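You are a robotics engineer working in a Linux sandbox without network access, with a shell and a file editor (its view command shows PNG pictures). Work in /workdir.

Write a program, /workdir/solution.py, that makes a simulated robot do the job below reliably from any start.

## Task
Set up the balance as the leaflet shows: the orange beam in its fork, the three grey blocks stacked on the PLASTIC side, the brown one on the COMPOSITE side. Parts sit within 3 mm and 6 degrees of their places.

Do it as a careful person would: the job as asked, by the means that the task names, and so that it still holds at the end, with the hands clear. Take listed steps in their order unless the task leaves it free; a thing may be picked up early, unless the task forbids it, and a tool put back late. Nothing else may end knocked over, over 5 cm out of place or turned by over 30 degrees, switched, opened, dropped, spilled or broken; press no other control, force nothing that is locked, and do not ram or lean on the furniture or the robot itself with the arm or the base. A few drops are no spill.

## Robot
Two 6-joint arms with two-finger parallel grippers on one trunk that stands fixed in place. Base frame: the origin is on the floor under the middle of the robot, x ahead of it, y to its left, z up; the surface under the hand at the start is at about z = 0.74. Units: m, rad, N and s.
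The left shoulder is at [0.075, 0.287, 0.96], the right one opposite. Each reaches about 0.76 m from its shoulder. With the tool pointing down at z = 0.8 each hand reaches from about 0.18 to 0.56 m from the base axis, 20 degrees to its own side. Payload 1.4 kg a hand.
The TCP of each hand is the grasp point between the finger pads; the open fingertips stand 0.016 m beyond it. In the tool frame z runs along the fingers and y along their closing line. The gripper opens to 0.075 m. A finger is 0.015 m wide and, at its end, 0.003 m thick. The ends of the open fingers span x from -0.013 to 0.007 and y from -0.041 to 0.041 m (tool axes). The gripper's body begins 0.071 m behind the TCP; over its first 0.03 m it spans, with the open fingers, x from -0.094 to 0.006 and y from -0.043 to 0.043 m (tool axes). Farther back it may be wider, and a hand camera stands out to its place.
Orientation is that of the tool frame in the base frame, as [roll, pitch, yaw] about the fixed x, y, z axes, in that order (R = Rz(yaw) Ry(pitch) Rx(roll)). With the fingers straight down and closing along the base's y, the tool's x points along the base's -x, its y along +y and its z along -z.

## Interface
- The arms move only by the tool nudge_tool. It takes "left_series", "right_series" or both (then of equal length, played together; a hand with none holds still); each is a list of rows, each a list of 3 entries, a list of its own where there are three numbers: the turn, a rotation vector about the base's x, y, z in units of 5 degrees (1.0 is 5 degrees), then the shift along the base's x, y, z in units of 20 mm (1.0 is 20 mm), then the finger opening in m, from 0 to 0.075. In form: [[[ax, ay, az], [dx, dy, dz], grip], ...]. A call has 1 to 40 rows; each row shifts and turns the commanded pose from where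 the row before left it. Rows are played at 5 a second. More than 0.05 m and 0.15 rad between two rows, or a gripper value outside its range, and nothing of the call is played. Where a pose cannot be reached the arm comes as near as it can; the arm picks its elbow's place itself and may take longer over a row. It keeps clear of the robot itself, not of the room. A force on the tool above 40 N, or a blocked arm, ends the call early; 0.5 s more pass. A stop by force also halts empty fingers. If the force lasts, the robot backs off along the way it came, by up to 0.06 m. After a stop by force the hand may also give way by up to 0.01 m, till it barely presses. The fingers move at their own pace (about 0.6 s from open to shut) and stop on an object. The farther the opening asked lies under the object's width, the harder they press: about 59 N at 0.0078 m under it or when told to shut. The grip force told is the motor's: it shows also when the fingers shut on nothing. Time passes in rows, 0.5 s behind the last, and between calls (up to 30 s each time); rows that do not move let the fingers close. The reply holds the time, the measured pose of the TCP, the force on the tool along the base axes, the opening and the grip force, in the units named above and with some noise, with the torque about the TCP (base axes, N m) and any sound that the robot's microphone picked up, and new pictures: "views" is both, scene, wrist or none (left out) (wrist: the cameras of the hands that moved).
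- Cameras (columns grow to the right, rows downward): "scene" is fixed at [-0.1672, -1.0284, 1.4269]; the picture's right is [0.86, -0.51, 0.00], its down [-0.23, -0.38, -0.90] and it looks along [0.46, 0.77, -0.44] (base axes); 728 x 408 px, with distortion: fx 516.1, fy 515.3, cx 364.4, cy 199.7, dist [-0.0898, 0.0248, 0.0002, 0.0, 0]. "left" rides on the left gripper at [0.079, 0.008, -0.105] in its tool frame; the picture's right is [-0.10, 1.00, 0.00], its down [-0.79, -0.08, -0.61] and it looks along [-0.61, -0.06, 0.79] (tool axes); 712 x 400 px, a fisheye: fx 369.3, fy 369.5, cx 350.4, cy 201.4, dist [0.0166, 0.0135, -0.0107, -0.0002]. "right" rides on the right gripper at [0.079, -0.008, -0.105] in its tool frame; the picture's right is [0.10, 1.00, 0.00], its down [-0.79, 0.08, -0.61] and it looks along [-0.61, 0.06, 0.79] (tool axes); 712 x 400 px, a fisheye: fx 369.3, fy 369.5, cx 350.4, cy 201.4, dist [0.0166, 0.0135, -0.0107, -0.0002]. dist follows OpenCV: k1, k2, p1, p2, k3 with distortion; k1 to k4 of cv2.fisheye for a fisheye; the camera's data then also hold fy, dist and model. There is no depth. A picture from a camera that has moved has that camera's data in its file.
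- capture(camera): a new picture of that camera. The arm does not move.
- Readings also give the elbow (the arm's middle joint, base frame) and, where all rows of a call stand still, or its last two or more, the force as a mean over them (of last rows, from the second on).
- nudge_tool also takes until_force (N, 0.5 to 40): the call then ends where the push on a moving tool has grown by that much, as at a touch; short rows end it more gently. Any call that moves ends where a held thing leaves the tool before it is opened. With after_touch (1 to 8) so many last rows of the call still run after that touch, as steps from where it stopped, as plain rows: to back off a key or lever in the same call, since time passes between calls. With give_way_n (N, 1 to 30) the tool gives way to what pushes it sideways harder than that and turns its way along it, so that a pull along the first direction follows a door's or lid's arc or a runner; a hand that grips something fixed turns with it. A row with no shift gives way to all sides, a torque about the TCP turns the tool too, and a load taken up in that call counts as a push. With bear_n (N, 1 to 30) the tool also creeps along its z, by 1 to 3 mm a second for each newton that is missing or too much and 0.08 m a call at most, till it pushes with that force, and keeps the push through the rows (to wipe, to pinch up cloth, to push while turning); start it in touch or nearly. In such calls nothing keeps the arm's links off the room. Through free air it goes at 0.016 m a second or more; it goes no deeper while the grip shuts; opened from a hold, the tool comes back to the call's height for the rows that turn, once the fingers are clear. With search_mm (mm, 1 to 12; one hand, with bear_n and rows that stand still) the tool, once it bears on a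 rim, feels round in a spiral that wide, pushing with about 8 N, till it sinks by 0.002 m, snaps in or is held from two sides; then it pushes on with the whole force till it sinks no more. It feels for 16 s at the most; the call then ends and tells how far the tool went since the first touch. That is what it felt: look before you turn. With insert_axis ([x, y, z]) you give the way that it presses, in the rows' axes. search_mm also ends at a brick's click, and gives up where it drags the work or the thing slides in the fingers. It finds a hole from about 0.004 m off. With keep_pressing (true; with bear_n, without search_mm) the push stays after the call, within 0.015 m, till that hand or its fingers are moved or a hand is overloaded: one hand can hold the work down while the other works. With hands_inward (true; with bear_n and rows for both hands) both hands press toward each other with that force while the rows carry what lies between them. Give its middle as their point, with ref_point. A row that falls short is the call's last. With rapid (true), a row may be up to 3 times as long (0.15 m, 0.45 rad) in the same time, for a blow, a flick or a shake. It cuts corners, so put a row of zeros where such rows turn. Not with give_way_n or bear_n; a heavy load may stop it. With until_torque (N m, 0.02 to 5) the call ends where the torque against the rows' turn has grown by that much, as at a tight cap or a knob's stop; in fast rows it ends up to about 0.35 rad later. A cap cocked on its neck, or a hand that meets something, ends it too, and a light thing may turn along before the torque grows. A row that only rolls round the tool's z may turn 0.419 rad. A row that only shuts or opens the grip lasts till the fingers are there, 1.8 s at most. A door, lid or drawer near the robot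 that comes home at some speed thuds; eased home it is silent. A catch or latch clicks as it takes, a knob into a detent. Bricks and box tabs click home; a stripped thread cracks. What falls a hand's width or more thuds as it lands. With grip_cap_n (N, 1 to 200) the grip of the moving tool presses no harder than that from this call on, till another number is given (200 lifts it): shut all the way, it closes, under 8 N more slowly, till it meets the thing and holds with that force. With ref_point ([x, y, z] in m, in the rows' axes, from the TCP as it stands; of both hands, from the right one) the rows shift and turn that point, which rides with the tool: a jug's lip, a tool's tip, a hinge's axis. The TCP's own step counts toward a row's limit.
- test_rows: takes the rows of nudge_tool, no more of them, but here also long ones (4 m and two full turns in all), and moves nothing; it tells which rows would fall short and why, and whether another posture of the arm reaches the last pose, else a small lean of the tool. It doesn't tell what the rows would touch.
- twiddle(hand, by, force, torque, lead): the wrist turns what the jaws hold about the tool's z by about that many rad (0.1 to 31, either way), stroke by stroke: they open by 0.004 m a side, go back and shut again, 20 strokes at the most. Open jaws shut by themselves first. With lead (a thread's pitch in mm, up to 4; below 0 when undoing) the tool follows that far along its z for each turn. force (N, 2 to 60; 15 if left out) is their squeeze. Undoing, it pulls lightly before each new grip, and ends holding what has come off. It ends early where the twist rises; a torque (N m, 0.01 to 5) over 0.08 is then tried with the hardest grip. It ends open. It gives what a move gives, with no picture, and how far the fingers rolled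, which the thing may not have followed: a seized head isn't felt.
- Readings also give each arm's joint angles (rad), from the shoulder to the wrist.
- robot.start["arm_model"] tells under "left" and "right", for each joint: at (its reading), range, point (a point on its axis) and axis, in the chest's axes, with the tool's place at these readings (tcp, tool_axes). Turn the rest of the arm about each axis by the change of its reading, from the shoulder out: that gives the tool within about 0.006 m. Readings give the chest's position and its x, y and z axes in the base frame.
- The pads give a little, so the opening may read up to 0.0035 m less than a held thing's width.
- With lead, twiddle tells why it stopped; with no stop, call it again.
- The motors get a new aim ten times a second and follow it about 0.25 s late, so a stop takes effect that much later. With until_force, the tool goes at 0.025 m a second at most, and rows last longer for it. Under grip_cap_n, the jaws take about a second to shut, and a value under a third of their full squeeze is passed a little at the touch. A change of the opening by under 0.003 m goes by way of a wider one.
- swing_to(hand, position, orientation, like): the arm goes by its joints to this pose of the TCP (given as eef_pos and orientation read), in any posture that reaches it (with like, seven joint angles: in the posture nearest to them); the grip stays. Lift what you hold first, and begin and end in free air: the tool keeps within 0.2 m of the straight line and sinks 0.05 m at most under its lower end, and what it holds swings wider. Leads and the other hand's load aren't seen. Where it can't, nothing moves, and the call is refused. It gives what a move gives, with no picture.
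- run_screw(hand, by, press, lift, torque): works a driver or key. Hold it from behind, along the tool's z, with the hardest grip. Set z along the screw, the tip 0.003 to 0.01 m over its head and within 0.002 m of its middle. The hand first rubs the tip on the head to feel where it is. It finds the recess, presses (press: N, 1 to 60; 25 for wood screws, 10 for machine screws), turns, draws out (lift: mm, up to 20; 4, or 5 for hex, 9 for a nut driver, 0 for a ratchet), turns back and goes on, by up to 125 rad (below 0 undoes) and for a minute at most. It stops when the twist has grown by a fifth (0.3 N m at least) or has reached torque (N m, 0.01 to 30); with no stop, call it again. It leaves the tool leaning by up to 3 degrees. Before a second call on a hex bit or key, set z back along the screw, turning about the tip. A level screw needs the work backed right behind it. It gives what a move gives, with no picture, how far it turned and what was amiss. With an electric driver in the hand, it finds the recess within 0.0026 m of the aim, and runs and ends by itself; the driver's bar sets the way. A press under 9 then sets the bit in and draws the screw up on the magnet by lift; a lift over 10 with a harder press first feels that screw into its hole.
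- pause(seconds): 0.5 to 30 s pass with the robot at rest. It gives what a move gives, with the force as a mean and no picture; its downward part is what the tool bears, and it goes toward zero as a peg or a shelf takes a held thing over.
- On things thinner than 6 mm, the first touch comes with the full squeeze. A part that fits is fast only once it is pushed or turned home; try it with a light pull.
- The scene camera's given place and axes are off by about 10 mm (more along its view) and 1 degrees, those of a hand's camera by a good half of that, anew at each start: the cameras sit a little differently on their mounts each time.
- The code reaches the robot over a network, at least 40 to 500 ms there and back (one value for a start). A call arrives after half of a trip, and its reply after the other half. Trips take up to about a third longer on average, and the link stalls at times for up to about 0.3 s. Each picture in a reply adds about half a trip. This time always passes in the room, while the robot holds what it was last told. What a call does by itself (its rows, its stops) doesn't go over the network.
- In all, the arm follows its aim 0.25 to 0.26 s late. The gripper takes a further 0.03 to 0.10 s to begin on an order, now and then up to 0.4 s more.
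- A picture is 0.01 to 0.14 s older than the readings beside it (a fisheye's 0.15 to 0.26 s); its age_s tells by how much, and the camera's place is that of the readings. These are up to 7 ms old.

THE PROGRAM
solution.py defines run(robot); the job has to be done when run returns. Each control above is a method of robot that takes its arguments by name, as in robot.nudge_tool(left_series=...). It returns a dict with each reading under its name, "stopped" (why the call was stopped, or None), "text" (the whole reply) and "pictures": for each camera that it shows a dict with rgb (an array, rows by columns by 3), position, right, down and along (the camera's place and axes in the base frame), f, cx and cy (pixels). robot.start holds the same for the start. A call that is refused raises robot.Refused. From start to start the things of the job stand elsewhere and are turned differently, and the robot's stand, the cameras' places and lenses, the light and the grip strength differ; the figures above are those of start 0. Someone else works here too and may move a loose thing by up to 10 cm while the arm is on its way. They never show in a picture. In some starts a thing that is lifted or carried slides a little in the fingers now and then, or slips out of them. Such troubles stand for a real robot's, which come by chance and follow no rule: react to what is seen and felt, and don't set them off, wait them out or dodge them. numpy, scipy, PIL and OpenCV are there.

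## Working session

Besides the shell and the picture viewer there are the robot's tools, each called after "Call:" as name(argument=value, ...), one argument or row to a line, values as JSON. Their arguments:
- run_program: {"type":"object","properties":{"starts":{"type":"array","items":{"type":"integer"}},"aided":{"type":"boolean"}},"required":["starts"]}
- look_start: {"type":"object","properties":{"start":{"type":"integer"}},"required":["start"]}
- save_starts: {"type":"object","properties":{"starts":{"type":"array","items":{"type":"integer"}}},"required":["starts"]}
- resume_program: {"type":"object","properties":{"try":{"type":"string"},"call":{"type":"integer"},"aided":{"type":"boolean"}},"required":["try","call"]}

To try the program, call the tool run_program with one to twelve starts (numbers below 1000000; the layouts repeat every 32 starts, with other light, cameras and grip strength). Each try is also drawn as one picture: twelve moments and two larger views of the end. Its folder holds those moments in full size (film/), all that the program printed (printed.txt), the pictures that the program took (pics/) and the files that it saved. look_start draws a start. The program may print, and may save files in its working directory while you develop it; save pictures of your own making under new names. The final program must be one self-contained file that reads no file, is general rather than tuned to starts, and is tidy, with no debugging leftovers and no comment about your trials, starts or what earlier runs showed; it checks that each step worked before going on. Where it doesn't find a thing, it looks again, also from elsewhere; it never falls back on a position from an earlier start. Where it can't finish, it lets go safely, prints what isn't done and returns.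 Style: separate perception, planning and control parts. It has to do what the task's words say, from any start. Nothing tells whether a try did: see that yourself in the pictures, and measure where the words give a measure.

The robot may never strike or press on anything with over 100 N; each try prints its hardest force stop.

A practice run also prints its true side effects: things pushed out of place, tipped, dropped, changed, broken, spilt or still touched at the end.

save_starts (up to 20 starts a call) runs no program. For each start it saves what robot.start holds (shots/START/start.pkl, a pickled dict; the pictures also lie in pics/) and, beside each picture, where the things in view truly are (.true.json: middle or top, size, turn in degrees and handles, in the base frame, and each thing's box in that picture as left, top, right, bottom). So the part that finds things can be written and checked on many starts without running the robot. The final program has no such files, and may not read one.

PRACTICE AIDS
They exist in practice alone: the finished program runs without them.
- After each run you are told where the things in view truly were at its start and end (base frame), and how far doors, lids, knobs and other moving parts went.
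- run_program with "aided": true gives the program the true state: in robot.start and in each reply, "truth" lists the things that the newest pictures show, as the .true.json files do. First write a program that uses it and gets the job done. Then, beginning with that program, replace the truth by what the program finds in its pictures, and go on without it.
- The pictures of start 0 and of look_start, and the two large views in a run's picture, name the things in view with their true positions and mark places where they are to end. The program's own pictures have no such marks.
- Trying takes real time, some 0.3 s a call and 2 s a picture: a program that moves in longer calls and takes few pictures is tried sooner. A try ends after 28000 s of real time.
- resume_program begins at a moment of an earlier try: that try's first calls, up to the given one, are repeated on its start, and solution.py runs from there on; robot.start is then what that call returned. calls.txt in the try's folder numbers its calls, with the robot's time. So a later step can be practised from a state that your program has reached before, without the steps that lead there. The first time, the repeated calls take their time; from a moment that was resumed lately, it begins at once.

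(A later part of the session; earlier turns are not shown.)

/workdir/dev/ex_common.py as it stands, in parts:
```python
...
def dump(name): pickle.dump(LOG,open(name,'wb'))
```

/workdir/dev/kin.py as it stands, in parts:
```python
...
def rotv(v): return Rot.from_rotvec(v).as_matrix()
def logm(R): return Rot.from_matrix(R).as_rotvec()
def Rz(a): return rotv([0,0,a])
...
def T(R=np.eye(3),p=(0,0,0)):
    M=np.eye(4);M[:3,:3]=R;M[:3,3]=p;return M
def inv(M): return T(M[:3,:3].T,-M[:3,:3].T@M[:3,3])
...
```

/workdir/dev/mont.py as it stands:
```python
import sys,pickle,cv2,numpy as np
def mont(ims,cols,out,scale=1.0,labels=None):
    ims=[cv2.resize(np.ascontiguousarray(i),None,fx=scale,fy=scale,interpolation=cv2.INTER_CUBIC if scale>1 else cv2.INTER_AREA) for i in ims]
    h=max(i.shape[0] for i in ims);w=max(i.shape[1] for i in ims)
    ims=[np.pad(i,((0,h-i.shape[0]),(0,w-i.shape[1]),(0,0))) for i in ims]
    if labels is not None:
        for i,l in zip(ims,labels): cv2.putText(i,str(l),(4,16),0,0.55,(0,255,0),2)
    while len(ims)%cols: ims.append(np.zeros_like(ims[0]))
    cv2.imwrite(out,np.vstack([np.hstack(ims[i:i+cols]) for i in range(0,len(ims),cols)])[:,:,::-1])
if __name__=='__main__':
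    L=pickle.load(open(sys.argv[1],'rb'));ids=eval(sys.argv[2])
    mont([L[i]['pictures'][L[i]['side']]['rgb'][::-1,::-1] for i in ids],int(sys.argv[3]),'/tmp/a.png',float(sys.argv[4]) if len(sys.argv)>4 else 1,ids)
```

View /tmp/b.png

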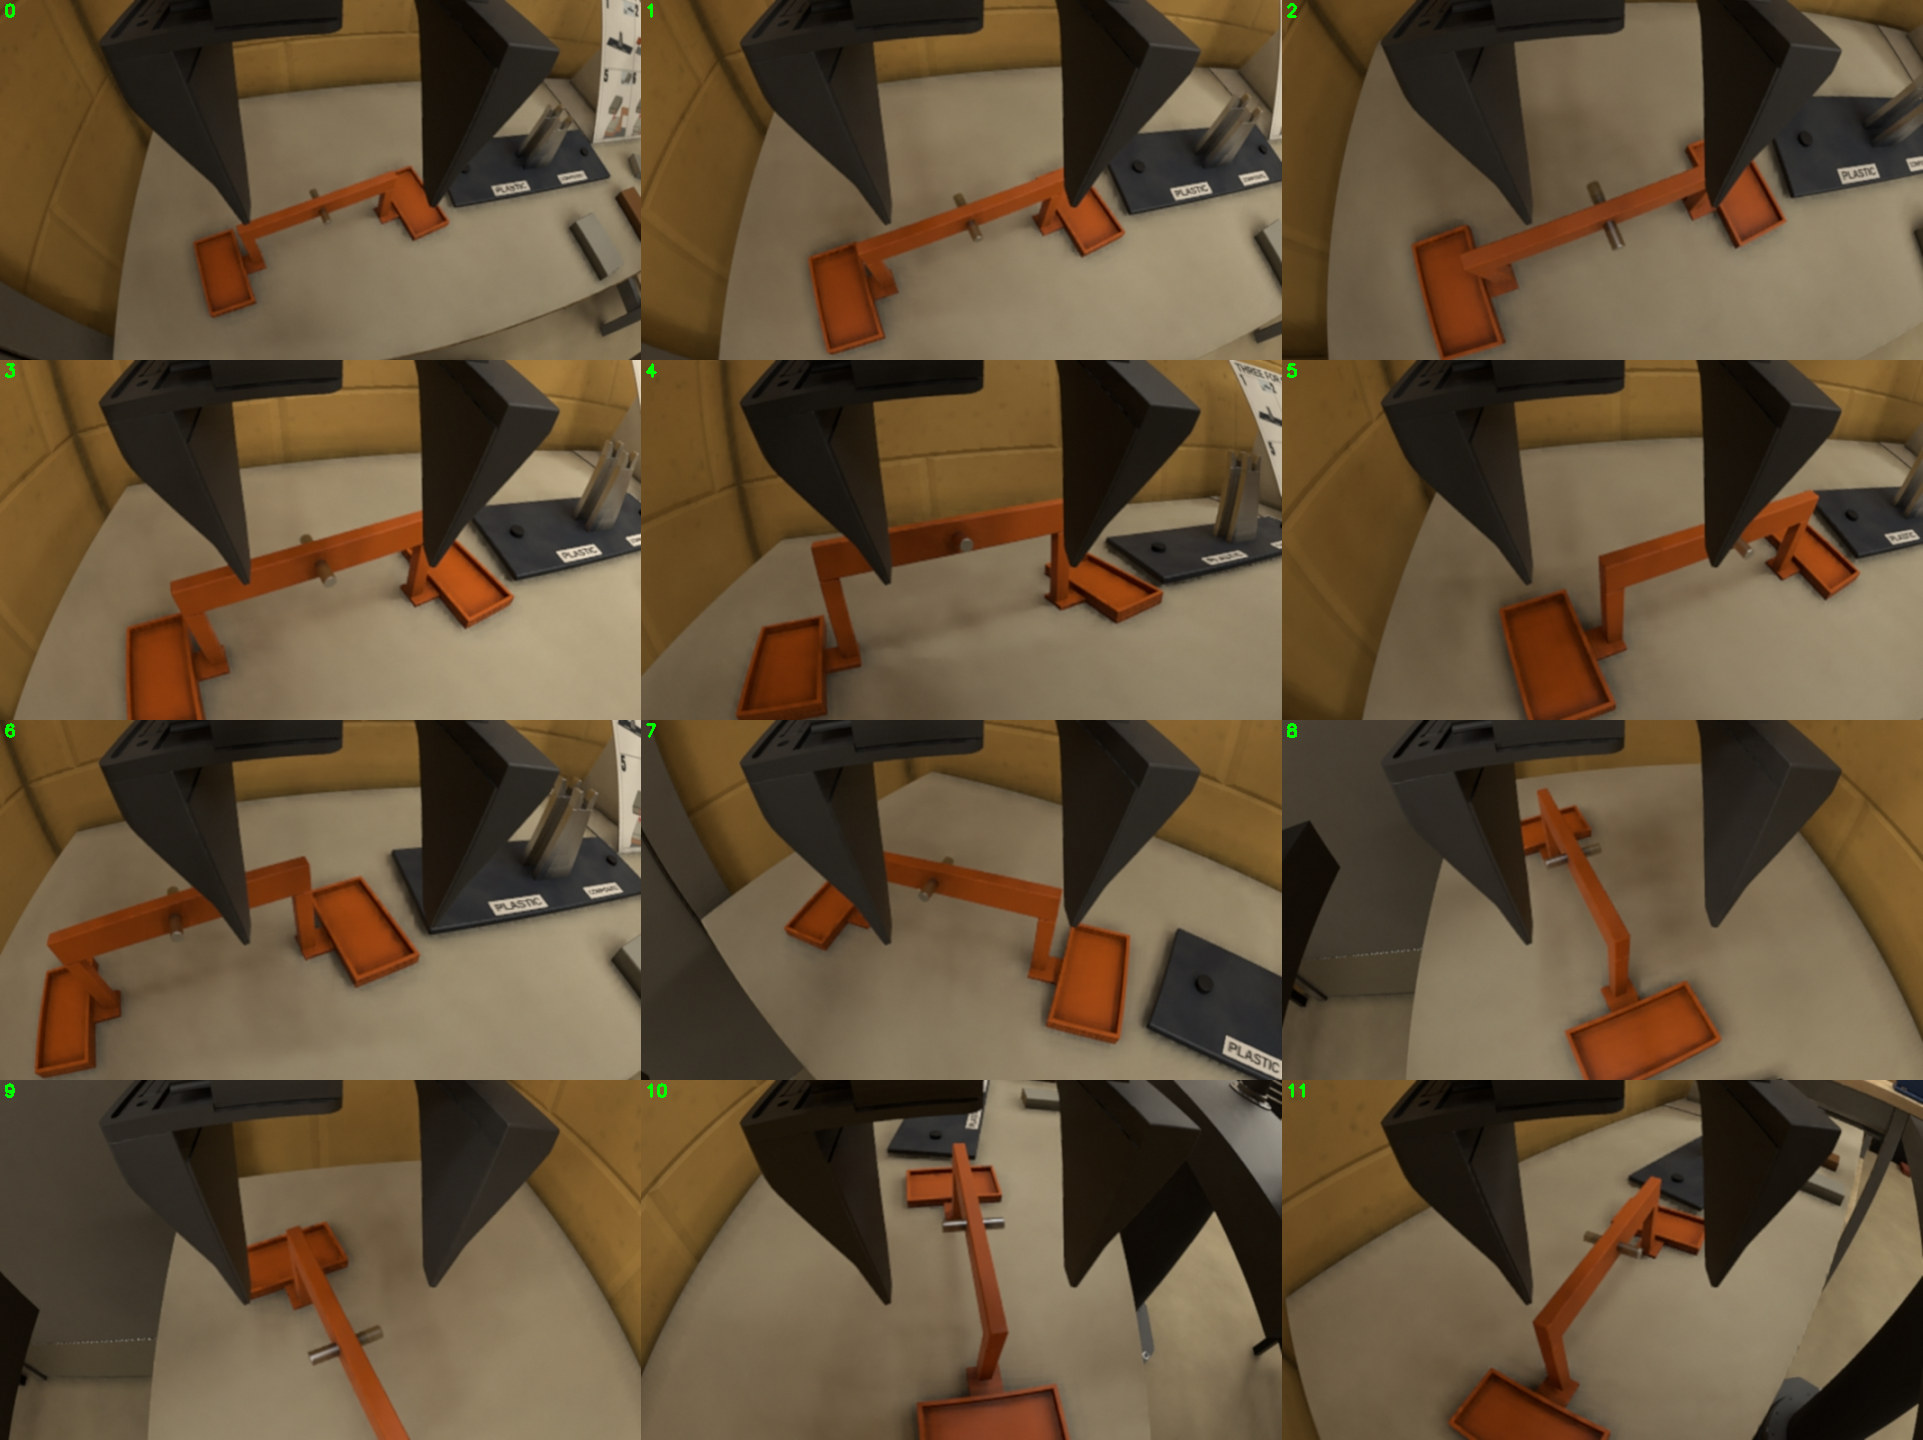

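View /tmp/a.png

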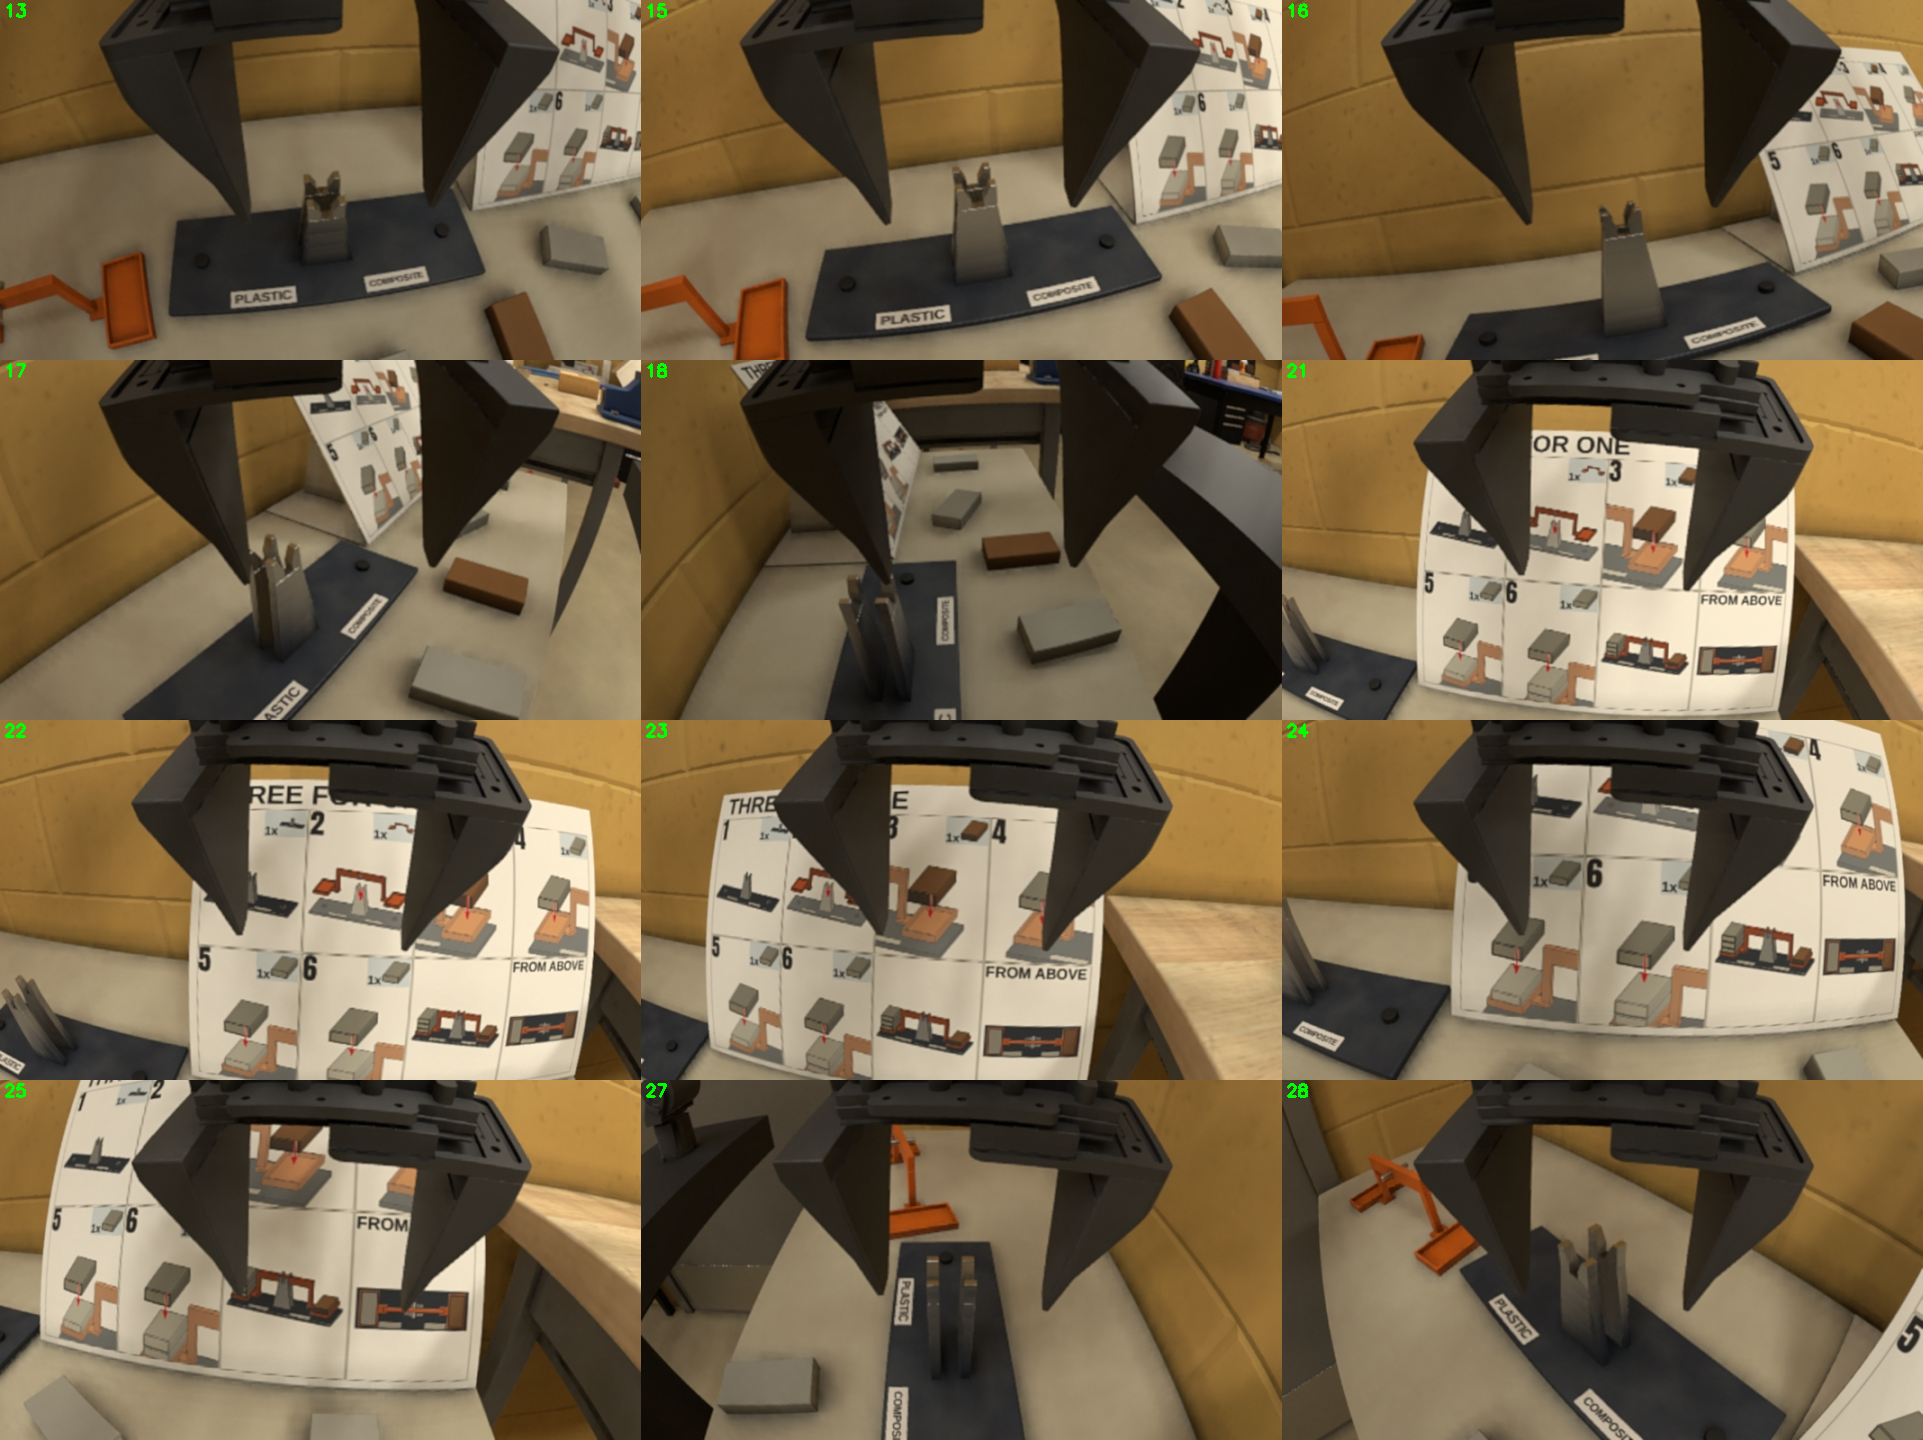

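```bash
cd /workdir/dev; python3 -c "
from mont import *
L=pickle.load(open('../runs/004_start7/ex1.pkl','rb'))
def c(i,x,y,w=160,h=130):
    im=L[i]['pictures'][L[i]['side']]['rgb'][::-1,::-1]; return np.clip(255*(im[y:y+h,x:x+w]/255.)**0.75,0,255).astype(np.uint8)
mont([c(4,100,260),c(4,290,150),c(10,280,90),c(16,300,210),c(27,270,170),c(15,300,170)],3,'/tmp/a.png',4)
print(L[4]['truth'])
"
```

```text
[{'name': 'orange beam', 'centre': [0.41, 0.374, 0.781], 'size': [0.303, 0.098, 0.083], 'yaw': -75.0, 'tilt': 0, 'foot_top_z': [0.74, 0.823]}, {'name': 'plastic block', 'centre': [0.418, -0.447, 0.75], 'size': [0.045, 0.09, 0.02], 'yaw': 92.0, 'tilt': 0, 'foot_top_z': [0.74, 0.76]}, {'name': 'plastic block', 'centre': [0.417, -0.25, 0.75], 'size': [0.045, 0.09, 0.02], 'yaw': -23.0, 'tilt': 0, 'foot_top_z': [0.74, 0.76]}, {'name': 'plastic block', 'centre': [0.317, 0.001, 0.75], 'size': [0.045, 0.09, 0.02], 'yaw': -82.0, 'tilt': 0, 'foot_top_z': [0.74, 0.76]}, {'name': 'composite block', 'centre': [0.342, -0.132, 0.75], 'size': [0.045, 0.09, 0.02], 'yaw': 94.0, 'tilt': 0, 'foot_top_z': [0.74, 0.76]}, {'name': 'balance leaflet', 'centre': [0.596, -0.345, 0.873], 'size': [0.42, 0.193, 0.265], 'yaw': -90.0, 'tilt': 0, 'foot_top_z': [0.74, 1.005]}, {'name': 'balance stand', 'centre': [0.477, 0.04, 0.796], 'size': [0.32, 0.11, 0.112], 'yaw': -90.0, 'tilt': 0, 'foot_top_z': [0.74, 0.852]}, {'name': 'vice jaw', 'centre': [0.082, -0.73, 0.95], 'moves': 'slides', 'axis': [-1.0, 0.0, 0.0], 'now': -0.0, 'shut_open': [0.0, 0.08]}]
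```

View /tmp/a.png

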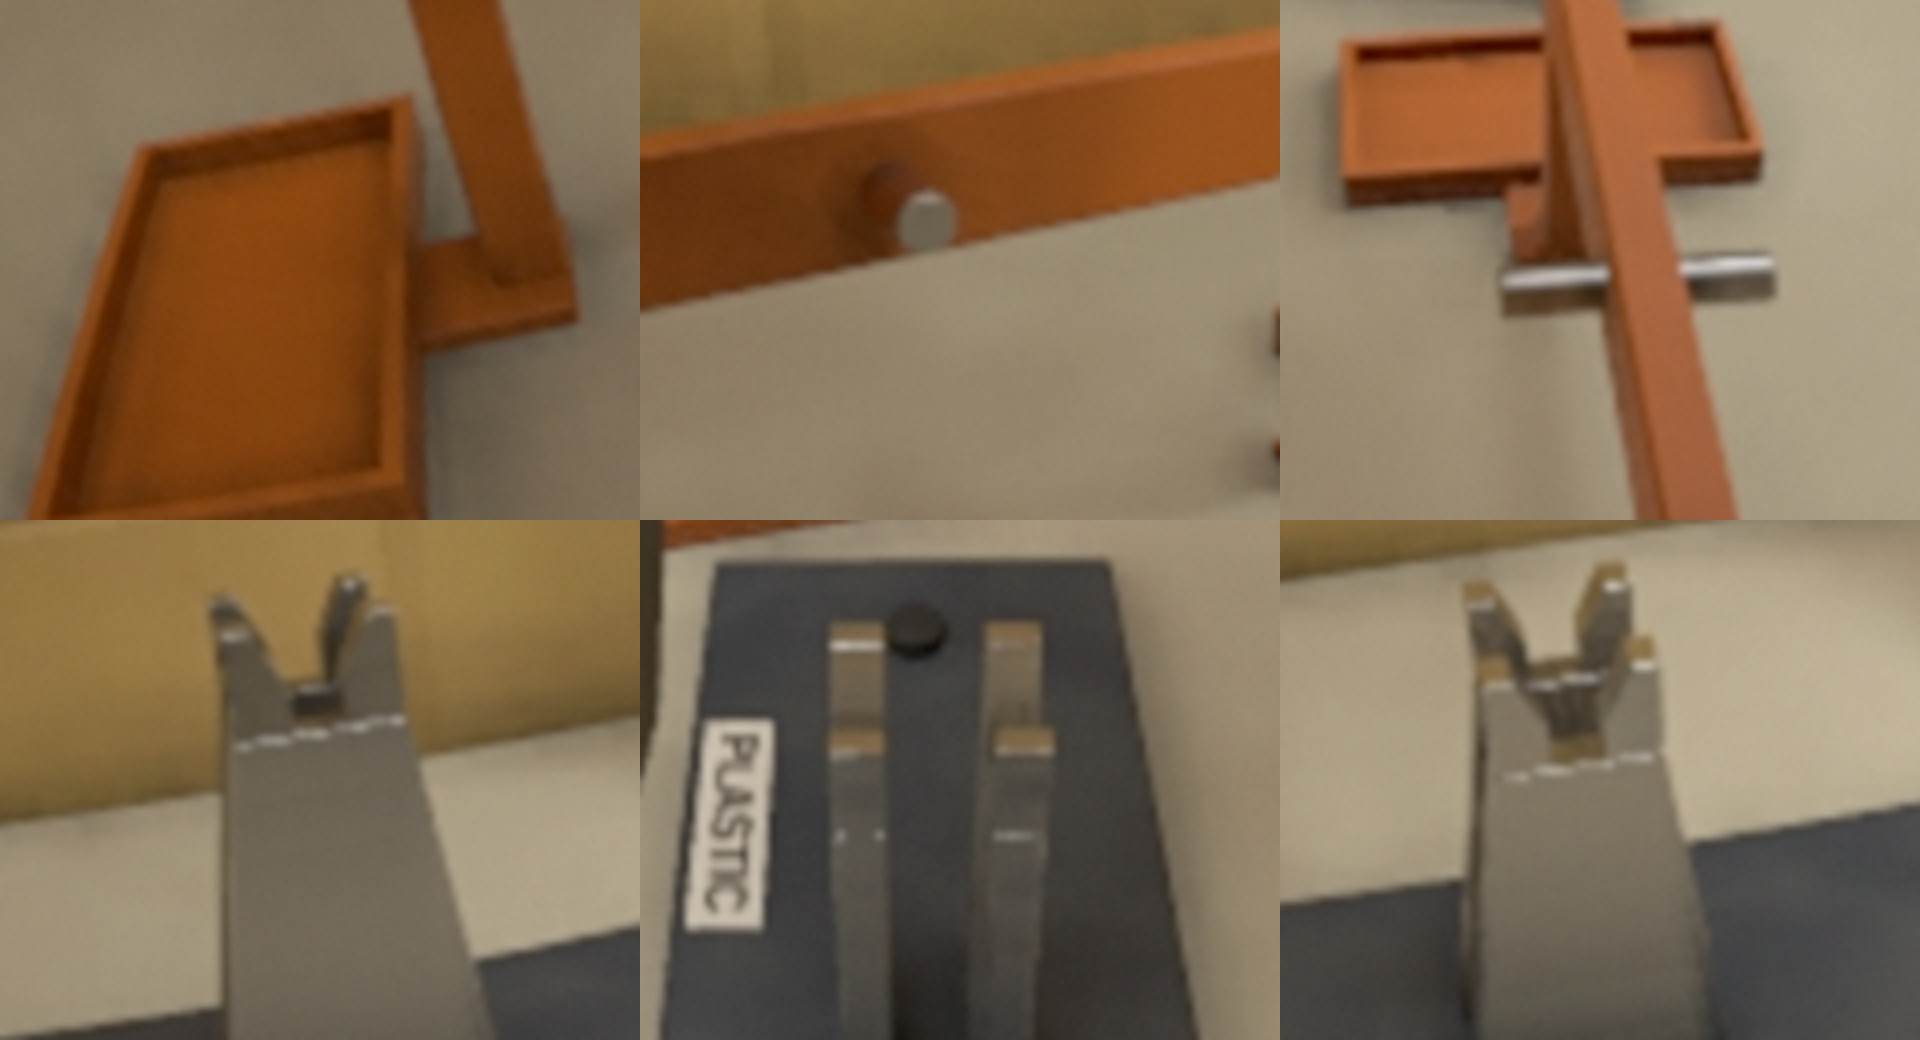

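```bash
cd /workdir/dev; cat > fit0.py <<'E'
from kin import *
import cv2
class Cam:
    def __init__(s,pic):
        s.fx,s.fy,s.cx,s.cy,s.k=pic['f'],pic['fy'],pic['cx'],pic['cy'],np.array(pic['dist'])
        s.rgb=pic['rgb'];s.h,s.w=s.rgb.shape[:2]
        s.pose=T(Rot.from_matrix(np.array([pic['right'],pic['down'],pic['along']]).T).as_matrix(),pic['position'])
        s.img=cv2.GaussianBlur(s.rgb.astype(np.float32),(0,0),0.6)
    def project(s,P):
        r=np.hypot(P[...,0],P[...,1])+1e-12;t=np.arctan2(r,P[...,2]);t2=np.minimum(t*t,2.0);k=s.k
        d=t*(1+t2*(k[0]+t2*(k[1]+t2*(k[2]+t2*k[3]))))/r
        return np.stack([s.fx*P[...,0]*d+s.cx,s.fy*P[...,1]*d+s.cy],-1)
    def rays(s,uv):
        uv=np.asarray(uv,float);x=(uv[...,0]-s.cx)/s.fx;y=(uv[...,1]-s.cy)/s.fy;d=np.hypot(x,y)+1e-12;t=d.copy();k=s.k
        for _ in range(8):
            t2=t*t;t=d/(1+t2*(k[0]+t2*(k[1]+t2*(k[2]+t2*k[3]))))
        return np.stack([np.sin(t)*x/d,np.sin(t)*y/d,np.cos(t)],-1)
def app(M,P): return P@M[:3,:3].T+M[:3,3]
class Prism:
    def __init__(s,poly,axis,lo,hi,edges=True):
        poly=np.array(poly,float);n=len(poly);o=[i for i in range(3) if i!=axis];lo,hi=sorted((lo,hi))
        V=np.zeros((2*n,3));V[:n,o]=poly;V[n:,o]=poly;V[:n,axis]=lo;V[n:,axis]=hi;V*=1e-3
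        a=np.eye(3)[axis];c=V.mean(0);N=[]
        for i in range(n):
            m=np.cross(V[(i+1)%n]-V[i],a);m/=np.linalg.norm(m);N.append(m*np.sign(m@(V[i]-c)))
        s.N=np.array(N+[-a,a]);s.d=np.einsum('ij,ij->i',s.N,V[list(range(n))+[0,n]]);s.V=V
        s.E=[]
        if edges:
          for i in range(n):
            j=(i+1)%n;s.E+=[(i,j,i,n),(i+n,j+n,i,n+1),(j,j+n,i,j)]
    def inside(s,P): return (P@s.N.T<s.d).all(1)
    def blocks(s,o,P,eps=2e-4):
        den=(P-o)@s.N.T;num=s.d-eps-s.N@o
        with np.errstate(divide='ignore',invalid='ignore'): t=num/den
        return np.where(den<0,t,0).max(1)<np.where(den>=0,t,1).min(1).clip(None,1)
def box(x0,x1,y0,y1,z0,z1): return Prism([(x0,y0),(x1,y0),(x1,y1),(x0,y1)],2,z0,z1)
class Shape:
    def __init__(s,solids,step=0.003,like=None):
        s.solids=solids;P=[];D=[];A=[];B=[];s.cnt=[];ID=[];e=0
        for k,S in enumerate(solids):
            for i,j,a,b in S.E:
                d=S.V[j]-S.V[i];l=np.linalg.norm(d);n=like.cnt[e] if like else max(1,int(l/step));s.cnt.append(n)
                P.append(S.V[i]+np.outer((np.arange(n)+.5)/n,d));D+=[d/l]*n;A+=[S.N[a]]*n;B+=[S.N[b]]*n;ID+=[(k,e)]*n;e+=1
        P,D,A,B,ID=np.vstack(P),np.array(D),np.array(A),np.array(B),np.array(ID)
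        if like: s.keep=like.keep
        else:
            ins=lambda Q:np.any([S.inside(Q) for S in solids],0)
            s.keep=~(ins(P+1e-4*(A+B))|ins(P+1e-4*(A-B))|ins(P+1e-4*(B-A)))
        s.P,s.D,s.A,s.B,s.ID=P[s.keep],D[s.keep],A[s.keep],B[s.keep],ID[s.keep]
    def visible(s,M):
        o=inv(M)[:3,3];v=o-s.P;v/=np.linalg.norm(v,axis=1)[:,None]
        fa,fb=(v*s.A).sum(1),(v*s.B).sum(1)
        ok=(np.maximum(fa,fb)>0.02)&(np.abs((v*s.D).sum(1))<0.95)
        sil=np.minimum(fa,fb)<0
        ok&=sil|((s.A*s.B).sum(1)<0.7)
        for S in s.solids: ok&=~S.blocks(o,s.P)
        return ok,sil
def measure(cam,M,P,D,R,mask=None):
    u=cam.project(app(M,P));t=cam.project(app(M,P+1e-4*D))-u;t/=np.linalg.norm(t,axis=1)[:,None];n=np.c_[-t[:,1],t[:,0]]
    off=np.arange(-R-1,R+1.01,0.5)
    pr=0
    for a in(-1,0,1):
        g=(u[:,None]+a*t[:,None]+off[None,:,None]*n[:,None]).astype(np.float32)
        pr=pr+cv2.remap(cam.img,g[...,0],g[...,1],cv2.INTER_CUBIC,borderMode=cv2.BORDER_REPLICATE)/3
    G=np.linalg.norm(pr[:,2:]-pr[:,:-2],axis=2);off=off[1:-1]
    pk=(G[:,1:-1]>G[:,:-2])&(G[:,1:-1]>=G[:,2:])&(G[:,1:-1]>2.5)
    sc=np.where(pk,np.sqrt(G[:,1:-1])*np.exp(-0.5*(off[1:-1]/(0.6*R))**2),0);k=sc.argmax(1)+1;i=np.arange(len(u))
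    a,b,c=G[i,k-1],G[i,k],G[i,k+1];d=off[k]+0.25*(a-c)/np.minimum(a-2*b+c,-1e-6)
    ok=(sc.max(1)>0)&(u[:,0]>3)&(u[:,0]<cam.w-4)&(u[:,1]>3)&(u[:,1]<cam.h-4)
    if mask is not None: ok&=mask[u[:,1].clip(0,cam.h-1).astype(int),u[:,0].clip(0,cam.w-1).astype(int)]==0
    return u+d[:,None]*n,n,ok,b
def step(M,d):
    return M@T(rotv(d[3:]),d[:3])
def refine(cam,S,M,Rs=(12,8,5,3,2),mask=None):
    for R in Rs:
      for rep in range(2):
        v,sil=S.visible(M)
        if R>4: v&=sil
        P,D=S.P[v],S.D[v];q,n,ok,g=measure(cam,M,P,D,R,mask);P,q,n,g=P[ok],q[ok],n[ok],g[ok]
        for it in range(4):
            f=lambda M:((cam.project(app(M,P))-q)*n).sum(1)
            r=f(M);J=np.array([(f(step(M,e*1e-5))-r)/1e-5 for e in np.eye(6)]).T
            w=np.minimum(g/10,1)/(1+(r/(R*0.2))**2)
            M=step(M,-np.linalg.solve(J.T@(J*w[:,None])+np.diag([1e3]*3+[1e1]*3),J.T@(w*r)))
    return M,np.median(np.abs(r)),ok.mean()
def draw(cam,items,z=3,crop=True,gamma=0.75):
    im=cv2.resize(np.clip(255*(cam.rgb/255.)**gamma,0,255).astype(np.uint8),None,fx=z,fy=z,interpolation=cv2.INTER_CUBIC);U=[]
    for S,M in items:
        v,sil=S.visible(M);u=(cam.project(app(M,S.P[v]))+.5)*z-.5;U.append(u)
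        for p,s in zip(u,sil[v]): cv2.circle(im,(int(p[0]*16),int(p[1]*16)),14,(0,255,0) if s else (0,255,255),-1,cv2.LINE_AA,4)
    if crop:
        U=np.vstack(U);a=np.maximum(U.min(0)-20,0).astype(int);b=(U.max(0)+20).astype(int);im=im[a[1]:b[1],a[0]:b[0]]
    return im[::-1,::-1]
def circle(cx,cy,r,n=12): return [(cx+r*np.cos(a),cy+r*np.sin(a)) for a in np.arange(n)*2*np.pi/n]
def beam(p,like=None):
    S=[box(-p['bx'],p['bx'],-p['by'],p['by'],p['bz0'],p['bz1']),Prism(circle(0,p['pz'],p['pr']),1,-p['py'],p['py'])]
    for s in(1,-1):
        x0,x1,y,t,h,f=p['tx0'],p['tx1'],p['ty'],p['rim'],p['th'],p['fl']
        S+=[box(s*p['lx0'],s*p['lx1'],-p['ly'],p['ly'],p['fz'],p['bz0']),box(s*p['fx0'],s*x0,-p['fy'],p['fy'],0,p['fz']),
            box(s*x0,s*x1,-y,y,0,f),box(s*x0,s*(x0+t),-y,y,f,h),box(s*(x1-t),s*x1,-y,y,f,h),box(s*(x0+t),s*(x1-t),-y,-y+t,f,h),box(s*(x0+t),s*(x1-t),y-t,y,f,h)]
    return Shape(S,like=like)
BEAM=dict(bx=90,by=4,bz0=63,bz1=83,pz=73,pr=3.5,py=21,tx0=98.5,tx1=151.5,ty=49,rim=2.5,th=9,fl=3,lx0=78,lx1=90,ly=4,fz=3,fx0=76,fy=12)
def stand(p,like=None):
    S=[box(-p['X'],p['X'],-p['Y'],p['Y'],0,p['Z'])]
    for s in(1,-1):
        a,b=s*p['g'],s*p['o']
        S+=[Prism([(-p['w0'],p['Z']),(p['w0'],p['Z']),(p['w1'],p['z1']),(-p['w1'],p['z1'])],1,a,b)]
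        for u in(1,-1): S+=[Prism([(u*p['n0'],p['z1']),(u*p['w1'],p['z1']),(u*p['w2'],p['z2']),(u*p['n2'],p['z2']),(u*p['n0'],p['zn'])],1,a,b)]
        S+=[Prism(circle(s*p['kx'],0,p['kr']),2,p['Z'],p['kz'])]
    for k in 'ab': S+=[box(p[k+'0'],p[k+'1'],p[k+'2'],p[k+'3'],p['Z'],p['Z']+0.3)]
    return Shape(S,like=like)
STAND=dict(X=160,Y=55,Z=6,g=8,o=16,w0=22,w1=14,z1=94,w2=13,z2=112,n2=9,n0=4,zn=99,kx=125,kr=7,kz=11,a0=-95,a1=-35,a2=-49,a3=-31,b0=35,b1=95,b2=-49,b3=-31)
E
cat > c1.py <<'E'
from fit0 import *
from mont import mont
import pickle
L=pickle.load(open('../runs/004_start7/ex1.pkl','rb'))
masks={}
for side in['left','right']:
    A=np.array([l['pictures'][side]['rgb'].max(2) for l in L if l['side']==side])
    masks[side]=cv2.dilate(cv2.morphologyEx((np.percentile(A,85,axis=0)<100).astype(np.uint8),cv2.MORPH_OPEN,np.ones((3,3))),np.ones((9,9)))
SB,SS=beam(BEAM),stand(STAND)
WB=T(Rz(np.radians(-75)),[0.41,0.374,0.74]);WS=T(Rz(np.radians(-90)),[0.477,0.04,0.74])
ims=[];out=[]
for S,W,ids in[(SB,WB,range(13)),(SS,WS,[12,13,14,15,16,17,18,19,26,27,28,29])]:
  for i in ids:
    side=L[i]['side'];cam=Cam(L[i]['pictures'][side]);M0=inv(cam.pose)@W
    best=None
    for dx in(0,-.04,.04):
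      for dy in(0,-.04,.04):
        M,e,f=refine(cam,S,T(rotv([dx,dy,0]))@M0,mask=masks[side])
        if best is None or e/f**2<best[1]/best[2]**2: best=M,e,f
    M,e,f=best
    tool_=inv(cam.pose)@T(Rot.from_euler('xyz',L[i][side+'_orientation']).as_matrix(),L[i][side+'_eef_pos'])
    Tt=W@inv(M)@tool_;Tr=cam.pose@tool_
    print(i,round(e,2),round(f,2),'tcp err',np.round((Tt[:3,3]-Tr[:3,3])*1e3,1),'rot(tool)',np.round(np.degrees(logm(Tr[:3,:3].T@Tt[:3,:3])),1))
    out.append((S is SB,i,M));ims.append(draw(cam,[(S,M)],1,False))
pickle.dump((out,masks),open('c1.pkl','wb'))
mont([ims[i] for i in[3,4,10,14,16,22]],3,'/tmp/a.png',0.9)
E
time python3 c1.py
```

```text
0 0.69 0.92 tcp err [-4.6  5.1 -0.2] rot(tool) [-0.5 -0.9  2.1]
1 0.46 0.82 tcp err [-2.8  5.7  0.1] rot(tool) [-0.8 -0.7  1.8]
2 0.43 0.7 tcp err [ 1.1  6.4 -0.3] rot(tool) [-0.5 -0.8  1.8]
3 0.58 0.68 tcp err [ 0.9  4.4 -2.2] rot(tool) [-0.4  0.7  1.6]
4 0.67 0.68 tcp err [-5.3 -3.2 -4.8] rot(tool) [-3.1 -1.  -0.4]
5 0.45 0.75 tcp err [ 4.3  1.4 -4.3] rot(tool) [0.5 0.8 1.8]
6 0.59 0.78 tcp err [ 1.7  4.2 -2. ] rot(tool) [-1.3  0.4  0.9]
7 0.41 0.63 tcp err [-1.5  3.  -4.5] rot(tool) [-2.  -0.1  2. ]
8 0.54 0.72 tcp err [-6.1  4.6 -5.5] rot(tool) [-1.3 -1.1  1.5]
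9 0.41 0.43 tcp err [ -1.2   3.5 -31.2] rot(tool) [-5.1 -5.7  0.8]
10 0.58 0.78 tcp err [ 6.7 -7.4 -3.6] rot(tool) [ 1.5 -0.2  1.5]
11 0.59 0.68 tcp err [ 10.5   0.7 -11.6] rot(tool) [ 2.2 -1.1  2.8]
12 0.57 0.85 tcp err [-1.8  3.5 -2.1] rot(tool) [-1.9 -1.2  1.5]
12 0.37 0.79 tcp err [ 3.  10.5 -8.6] rot(tool) [-0.8  0.1  2.2]
13 0.63 0.93 tcp err [10.9 10.6 -8.7] rot(tool) [-1.8  0.8  2.1]
14 0.6 0.9 tcp err [10.7 10.4 -8.8] rot(tool) [-1.8  0.8  2.1]
15 0.29 0.88 tcp err [ 4.6 12.3 -9.6] rot(tool) [-2.1 -0.4  2.7]
16 0.38 0.54 tcp err [ 3.5 15.8  5. ] rot(tool) [-0.2  2.   3.8]
17 0.36 0.69 tcp err [ 8.1  3.9 -3.6] rot(tool) [-0.8  2.   2.1]
18 0.42 0.6 tcp err [ 8.3 -6.1 -5.6] rot(tool) [0.9 2.  1.6]
19 0.21 0.49 tcp err [  0.3 -12.1   1.4] rot(tool) [-1.2  1.9  2.9]
26 0.59 0.9 tcp err [-5.2  3.4 17. ] rot(tool) [0.6 0.  3. ]
27 0.28 0.72 tcp err [ 0.9 -6.7 10.4] rot(tool) [ 0.8 -0.6  2.2]
28 0.46 0.7 tcp err [-2.3 -3.4  9.3] rot(tool) [-0.   0.7  2.3]
29 0.62 0.91 tcp err [-5.3  4.8 17.1] rot(tool) [0.6 0.  2.7]
real	0m35.641s
user	0m34.435s
sys	0m0.615s
```

View /tmp/a.png

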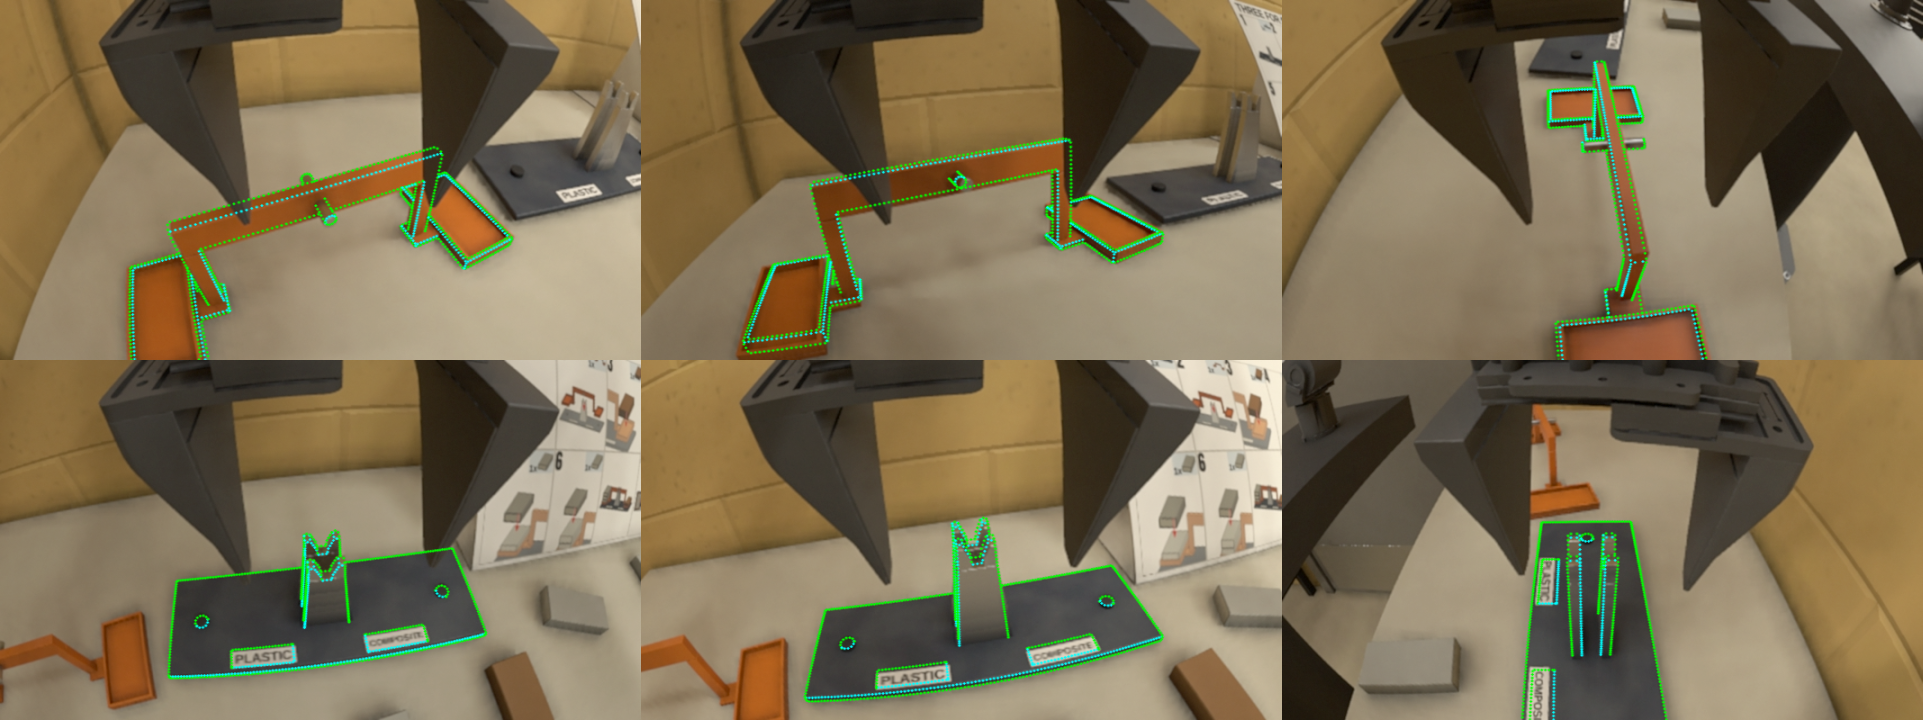

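```bash
cd /workdir/dev; cat > c2.py <<'E'
from fit0 import *
from mont import mont
import pickle,sys
L=pickle.load(open('../runs/004_start7/ex1.pkl','rb'))
out,masks=pickle.load(open('c1.pkl','rb'))
def ba(fn,p,fixed,views,Rs=(5,4,4,3,3,3,2,2,2),intr=False):
    keys=[k for k in p if k not in fixed];p=dict(p)
    for R in Rs:
        S=fn(p);dS=[(fn(dict(p,**{k:p[k]+0.01}),S).P-S.P)/0.01 for k in keys]
        nk=len(keys)+3;H=np.zeros((nk+6*len(views),)*2);b=np.zeros(len(H));res=[]
        for vi,V in enumerate(views):
            cam,M,mask=V;v,sil=S.visible(M);v=np.where(v)[0];q,n,ok,g=measure(cam,M,S.P[v],S.D[v],R,mask);v,q,n,g=v[ok],q[ok],n[ok],g[ok];P=S.P[v]
            f=lambda M,P:((cam.project(app(M,P))-q)*n).sum(1)
            r=f(M,P);J=np.zeros((len(r),len(H)))
            for k,d in enumerate(dS): J[:,k]=(f(M,P+d[v]*0.01)-r)/0.01
            if intr:
                J[:,nk-3]=((q-[cam.cx,cam.cy])*n).sum(1)/cam.fx;J[:,nk-2:nk]=n
            for k,e in enumerate(np.eye(6)): J[:,nk+6*vi+k]=(f(step(M,e*1e-5),P)-r)/1e-5
            w=np.minimum(g/10,1)/(1+(r/(R*0.2))**2);H+=J.T@(J*w[:,None]);b+=J.T@(w*r);res+=list(r)
        H+=np.eye(len(H))*0.3;d=-np.linalg.solve(H,b)*1.3
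        for k,x in zip(keys,d): p[k]+=x
        for vi,V in enumerate(views):
            V[1]=step(V[1],d[nk+6*vi:nk+6*vi+6]);c=V[0];c.fx+=d[nk-3];c.fy+=d[nk-3];c.cx+=d[nk-2];c.cy+=d[nk-1]
        print(R,round(np.median(np.abs(res)),3),end='; ')
    print();print({k:round(float(x),2) for k,x in p.items()},c.fx,c.cx,c.cy)
    return p
if __name__=='__main__':
  ims=[]
  for isb,fn,p,fixed in[(True,beam,BEAM,['tx1']),(False,stand,STAND,['X'])]:
    views=[];ids=[]
    for b,i,M in out:
        if b==isb and i not in(9,19,14):
            side=L[i]['side'];views.append([Cam(L[i]['pictures'][side]),M,masks[side]]);ids.append(i)
    p=ba(fn,p,fixed,views,(8,6,6,5,4,4))
    for V in views: V[1]=refine(V[0],fn(p),V[1],mask=V[2])[0]
    p=ba(fn,p,fixed,views)
    pickle.dump((p,views,ids),open(f'c2_{isb}.pkl','wb'))
    for k in([4,10] if isb else [16,27]):
        V=views[ids.index(k)];ims.append(draw(V[0],[(fn(p),V[1])],3)[:520,:1000] if k!=10 else draw(V[0],[(fn(p),V[1])],3)[:520])
    ba(fn,p,fixed,views,(2,2,2,2,2,2),True)
  mont(ims,2,'/tmp/a.png',1)
E
time python3 c2.py
```

```text
8 0.969; 6 0.745; 6 0.608; 5 0.497; 4 0.409; 4 0.322; 
{'bx': 87.37, 'by': 5.01, 'bz0': 63.22, 'bz1': 83.74, 'pz': 73.64, 'pr': 4.02, 'py': 21.01, 'tx0': 100.46, 'tx1': 151.5, 'ty': 48.78, 'rim': 0.07, 'th': 9.67, 'fl': 3.0, 'lx0': 75.77, 'lx1': 87.44, 'ly': 4.59, 'fz': 0.43, 'fx0': 75.87, 'fy': 11.47} 369.3 350.4 201.4
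5 0.301; 4 0.296; 4 0.322; 3 0.285; 3 0.313; 3 0.308; 2 0.293; 2 0.282; 2 0.276; 
{'bx': 87.46, 'by': 5.07, 'bz0': 63.54, 'bz1': 83.92, 'pz': 73.72, 'pr': 4.05, 'py': 21.03, 'tx0': 100.42, 'tx1': 151.5, 'ty': 48.78, 'rim': 0.04, 'th': 9.91, 'fl': 2.98, 'lx0': 75.79, 'lx1': 87.54, 'ly': 4.58, 'fz': 0.09, 'fx0': 75.92, 'fy': 11.21} 369.3 350.4 201.4
2 0.276; 2 0.274; 2 0.272; 2 0.271; 2 0.273; 2 0.271; 
{'bx': 87.73, 'by': 5.1, 'bz0': 63.53, 'bz1': 83.98, 'pz': 73.78, 'pr': 4.07, 'py': 21.12, 'tx0': 100.49, 'tx1': 151.5, 'ty': 48.79, 'rim': 0.04, 'th': 9.87, 'fl': 2.96, 'lx0': 75.91, 'lx1': 87.76, 'ly': 4.55, 'fz': 0.06, 'fx0': 75.98, 'fy': 11.2} 373.22823784141326 349.9476549070946 201.54799967724134
8 0.758; 6 0.509; 6 0.447; 5 0.397; 4 0.336; 4 0.31; 
{'X': 160.0, 'Y': 55.75, 'Z': 0.45, 'g': 8.09, 'o': 15.91, 'w0': 26.05, 'w1': 14.06, 'z1': 85.4, 'w2': 13.92, 'z2': 102.92, 'n2': 9.37, 'n0': 4.58, 'zn': 93.85, 'kx': 124.56, 'kr': 9.06, 'kz': 6.25, 'a0': -96.0, 'a1': -32.89, 'a2': -50.03, 'a3': -33.23, 'b0': 33.22, 'b1': 95.26, 'b2': -50.1, 'b3': -33.4} 369.3 350.4 201.4
5 0.257; 4 0.277; 4 0.263; 3 0.259; 3 0.241; 3 0.238; 2 0.23; 2 0.215; 2 0.228; 
{'X': 160.0, 'Y': 55.81, 'Z': 0.1, 'g': 8.1, 'o': 15.87, 'w0': 26.22, 'w1': 13.99, 'z1': 85.28, 'w2': 13.84, 'z2': 102.86, 'n2': 9.35, 'n0': 4.57, 'zn': 93.37, 'kx': 124.56, 'kr': 8.69, 'kz': 6.67, 'a0': -95.96, 'a1': -32.91, 'a2': -49.53, 'a3': -32.83, 'b0': 33.3, 'b1': 96.4, 'b2': -49.68, 'b3': -33.05} 369.3 350.4 201.4
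2 0.212; 2 0.223; 2 0.223; 2 0.225; 2 0.206; 2 0.215; 
{'X': 160.0, 'Y': 55.86, 'Z': 0.1, 'g': 8.13, 'o': 15.87, 'w0': 26.25, 'w1': 14.0, 'z1': 85.39, 'w2': 13.86, 'z2': 102.95, 'n2': 9.33, 'n0': 4.56, 'zn': 93.32, 'kx': 124.88, 'kr': 8.09, 'kz': 7.35, 'a0': -95.93, 'a1': -32.85, 'a2': -49.54, 'a3': -32.81, 'b0': 33.3, 'b1': 96.44, 'b2': -49.64, 'b3': -33.0} 369.00410484596216 351.11246548375044 202.63984226624075
real	0m23.378s
user	0m33.046s
sys	0m0.686s
```

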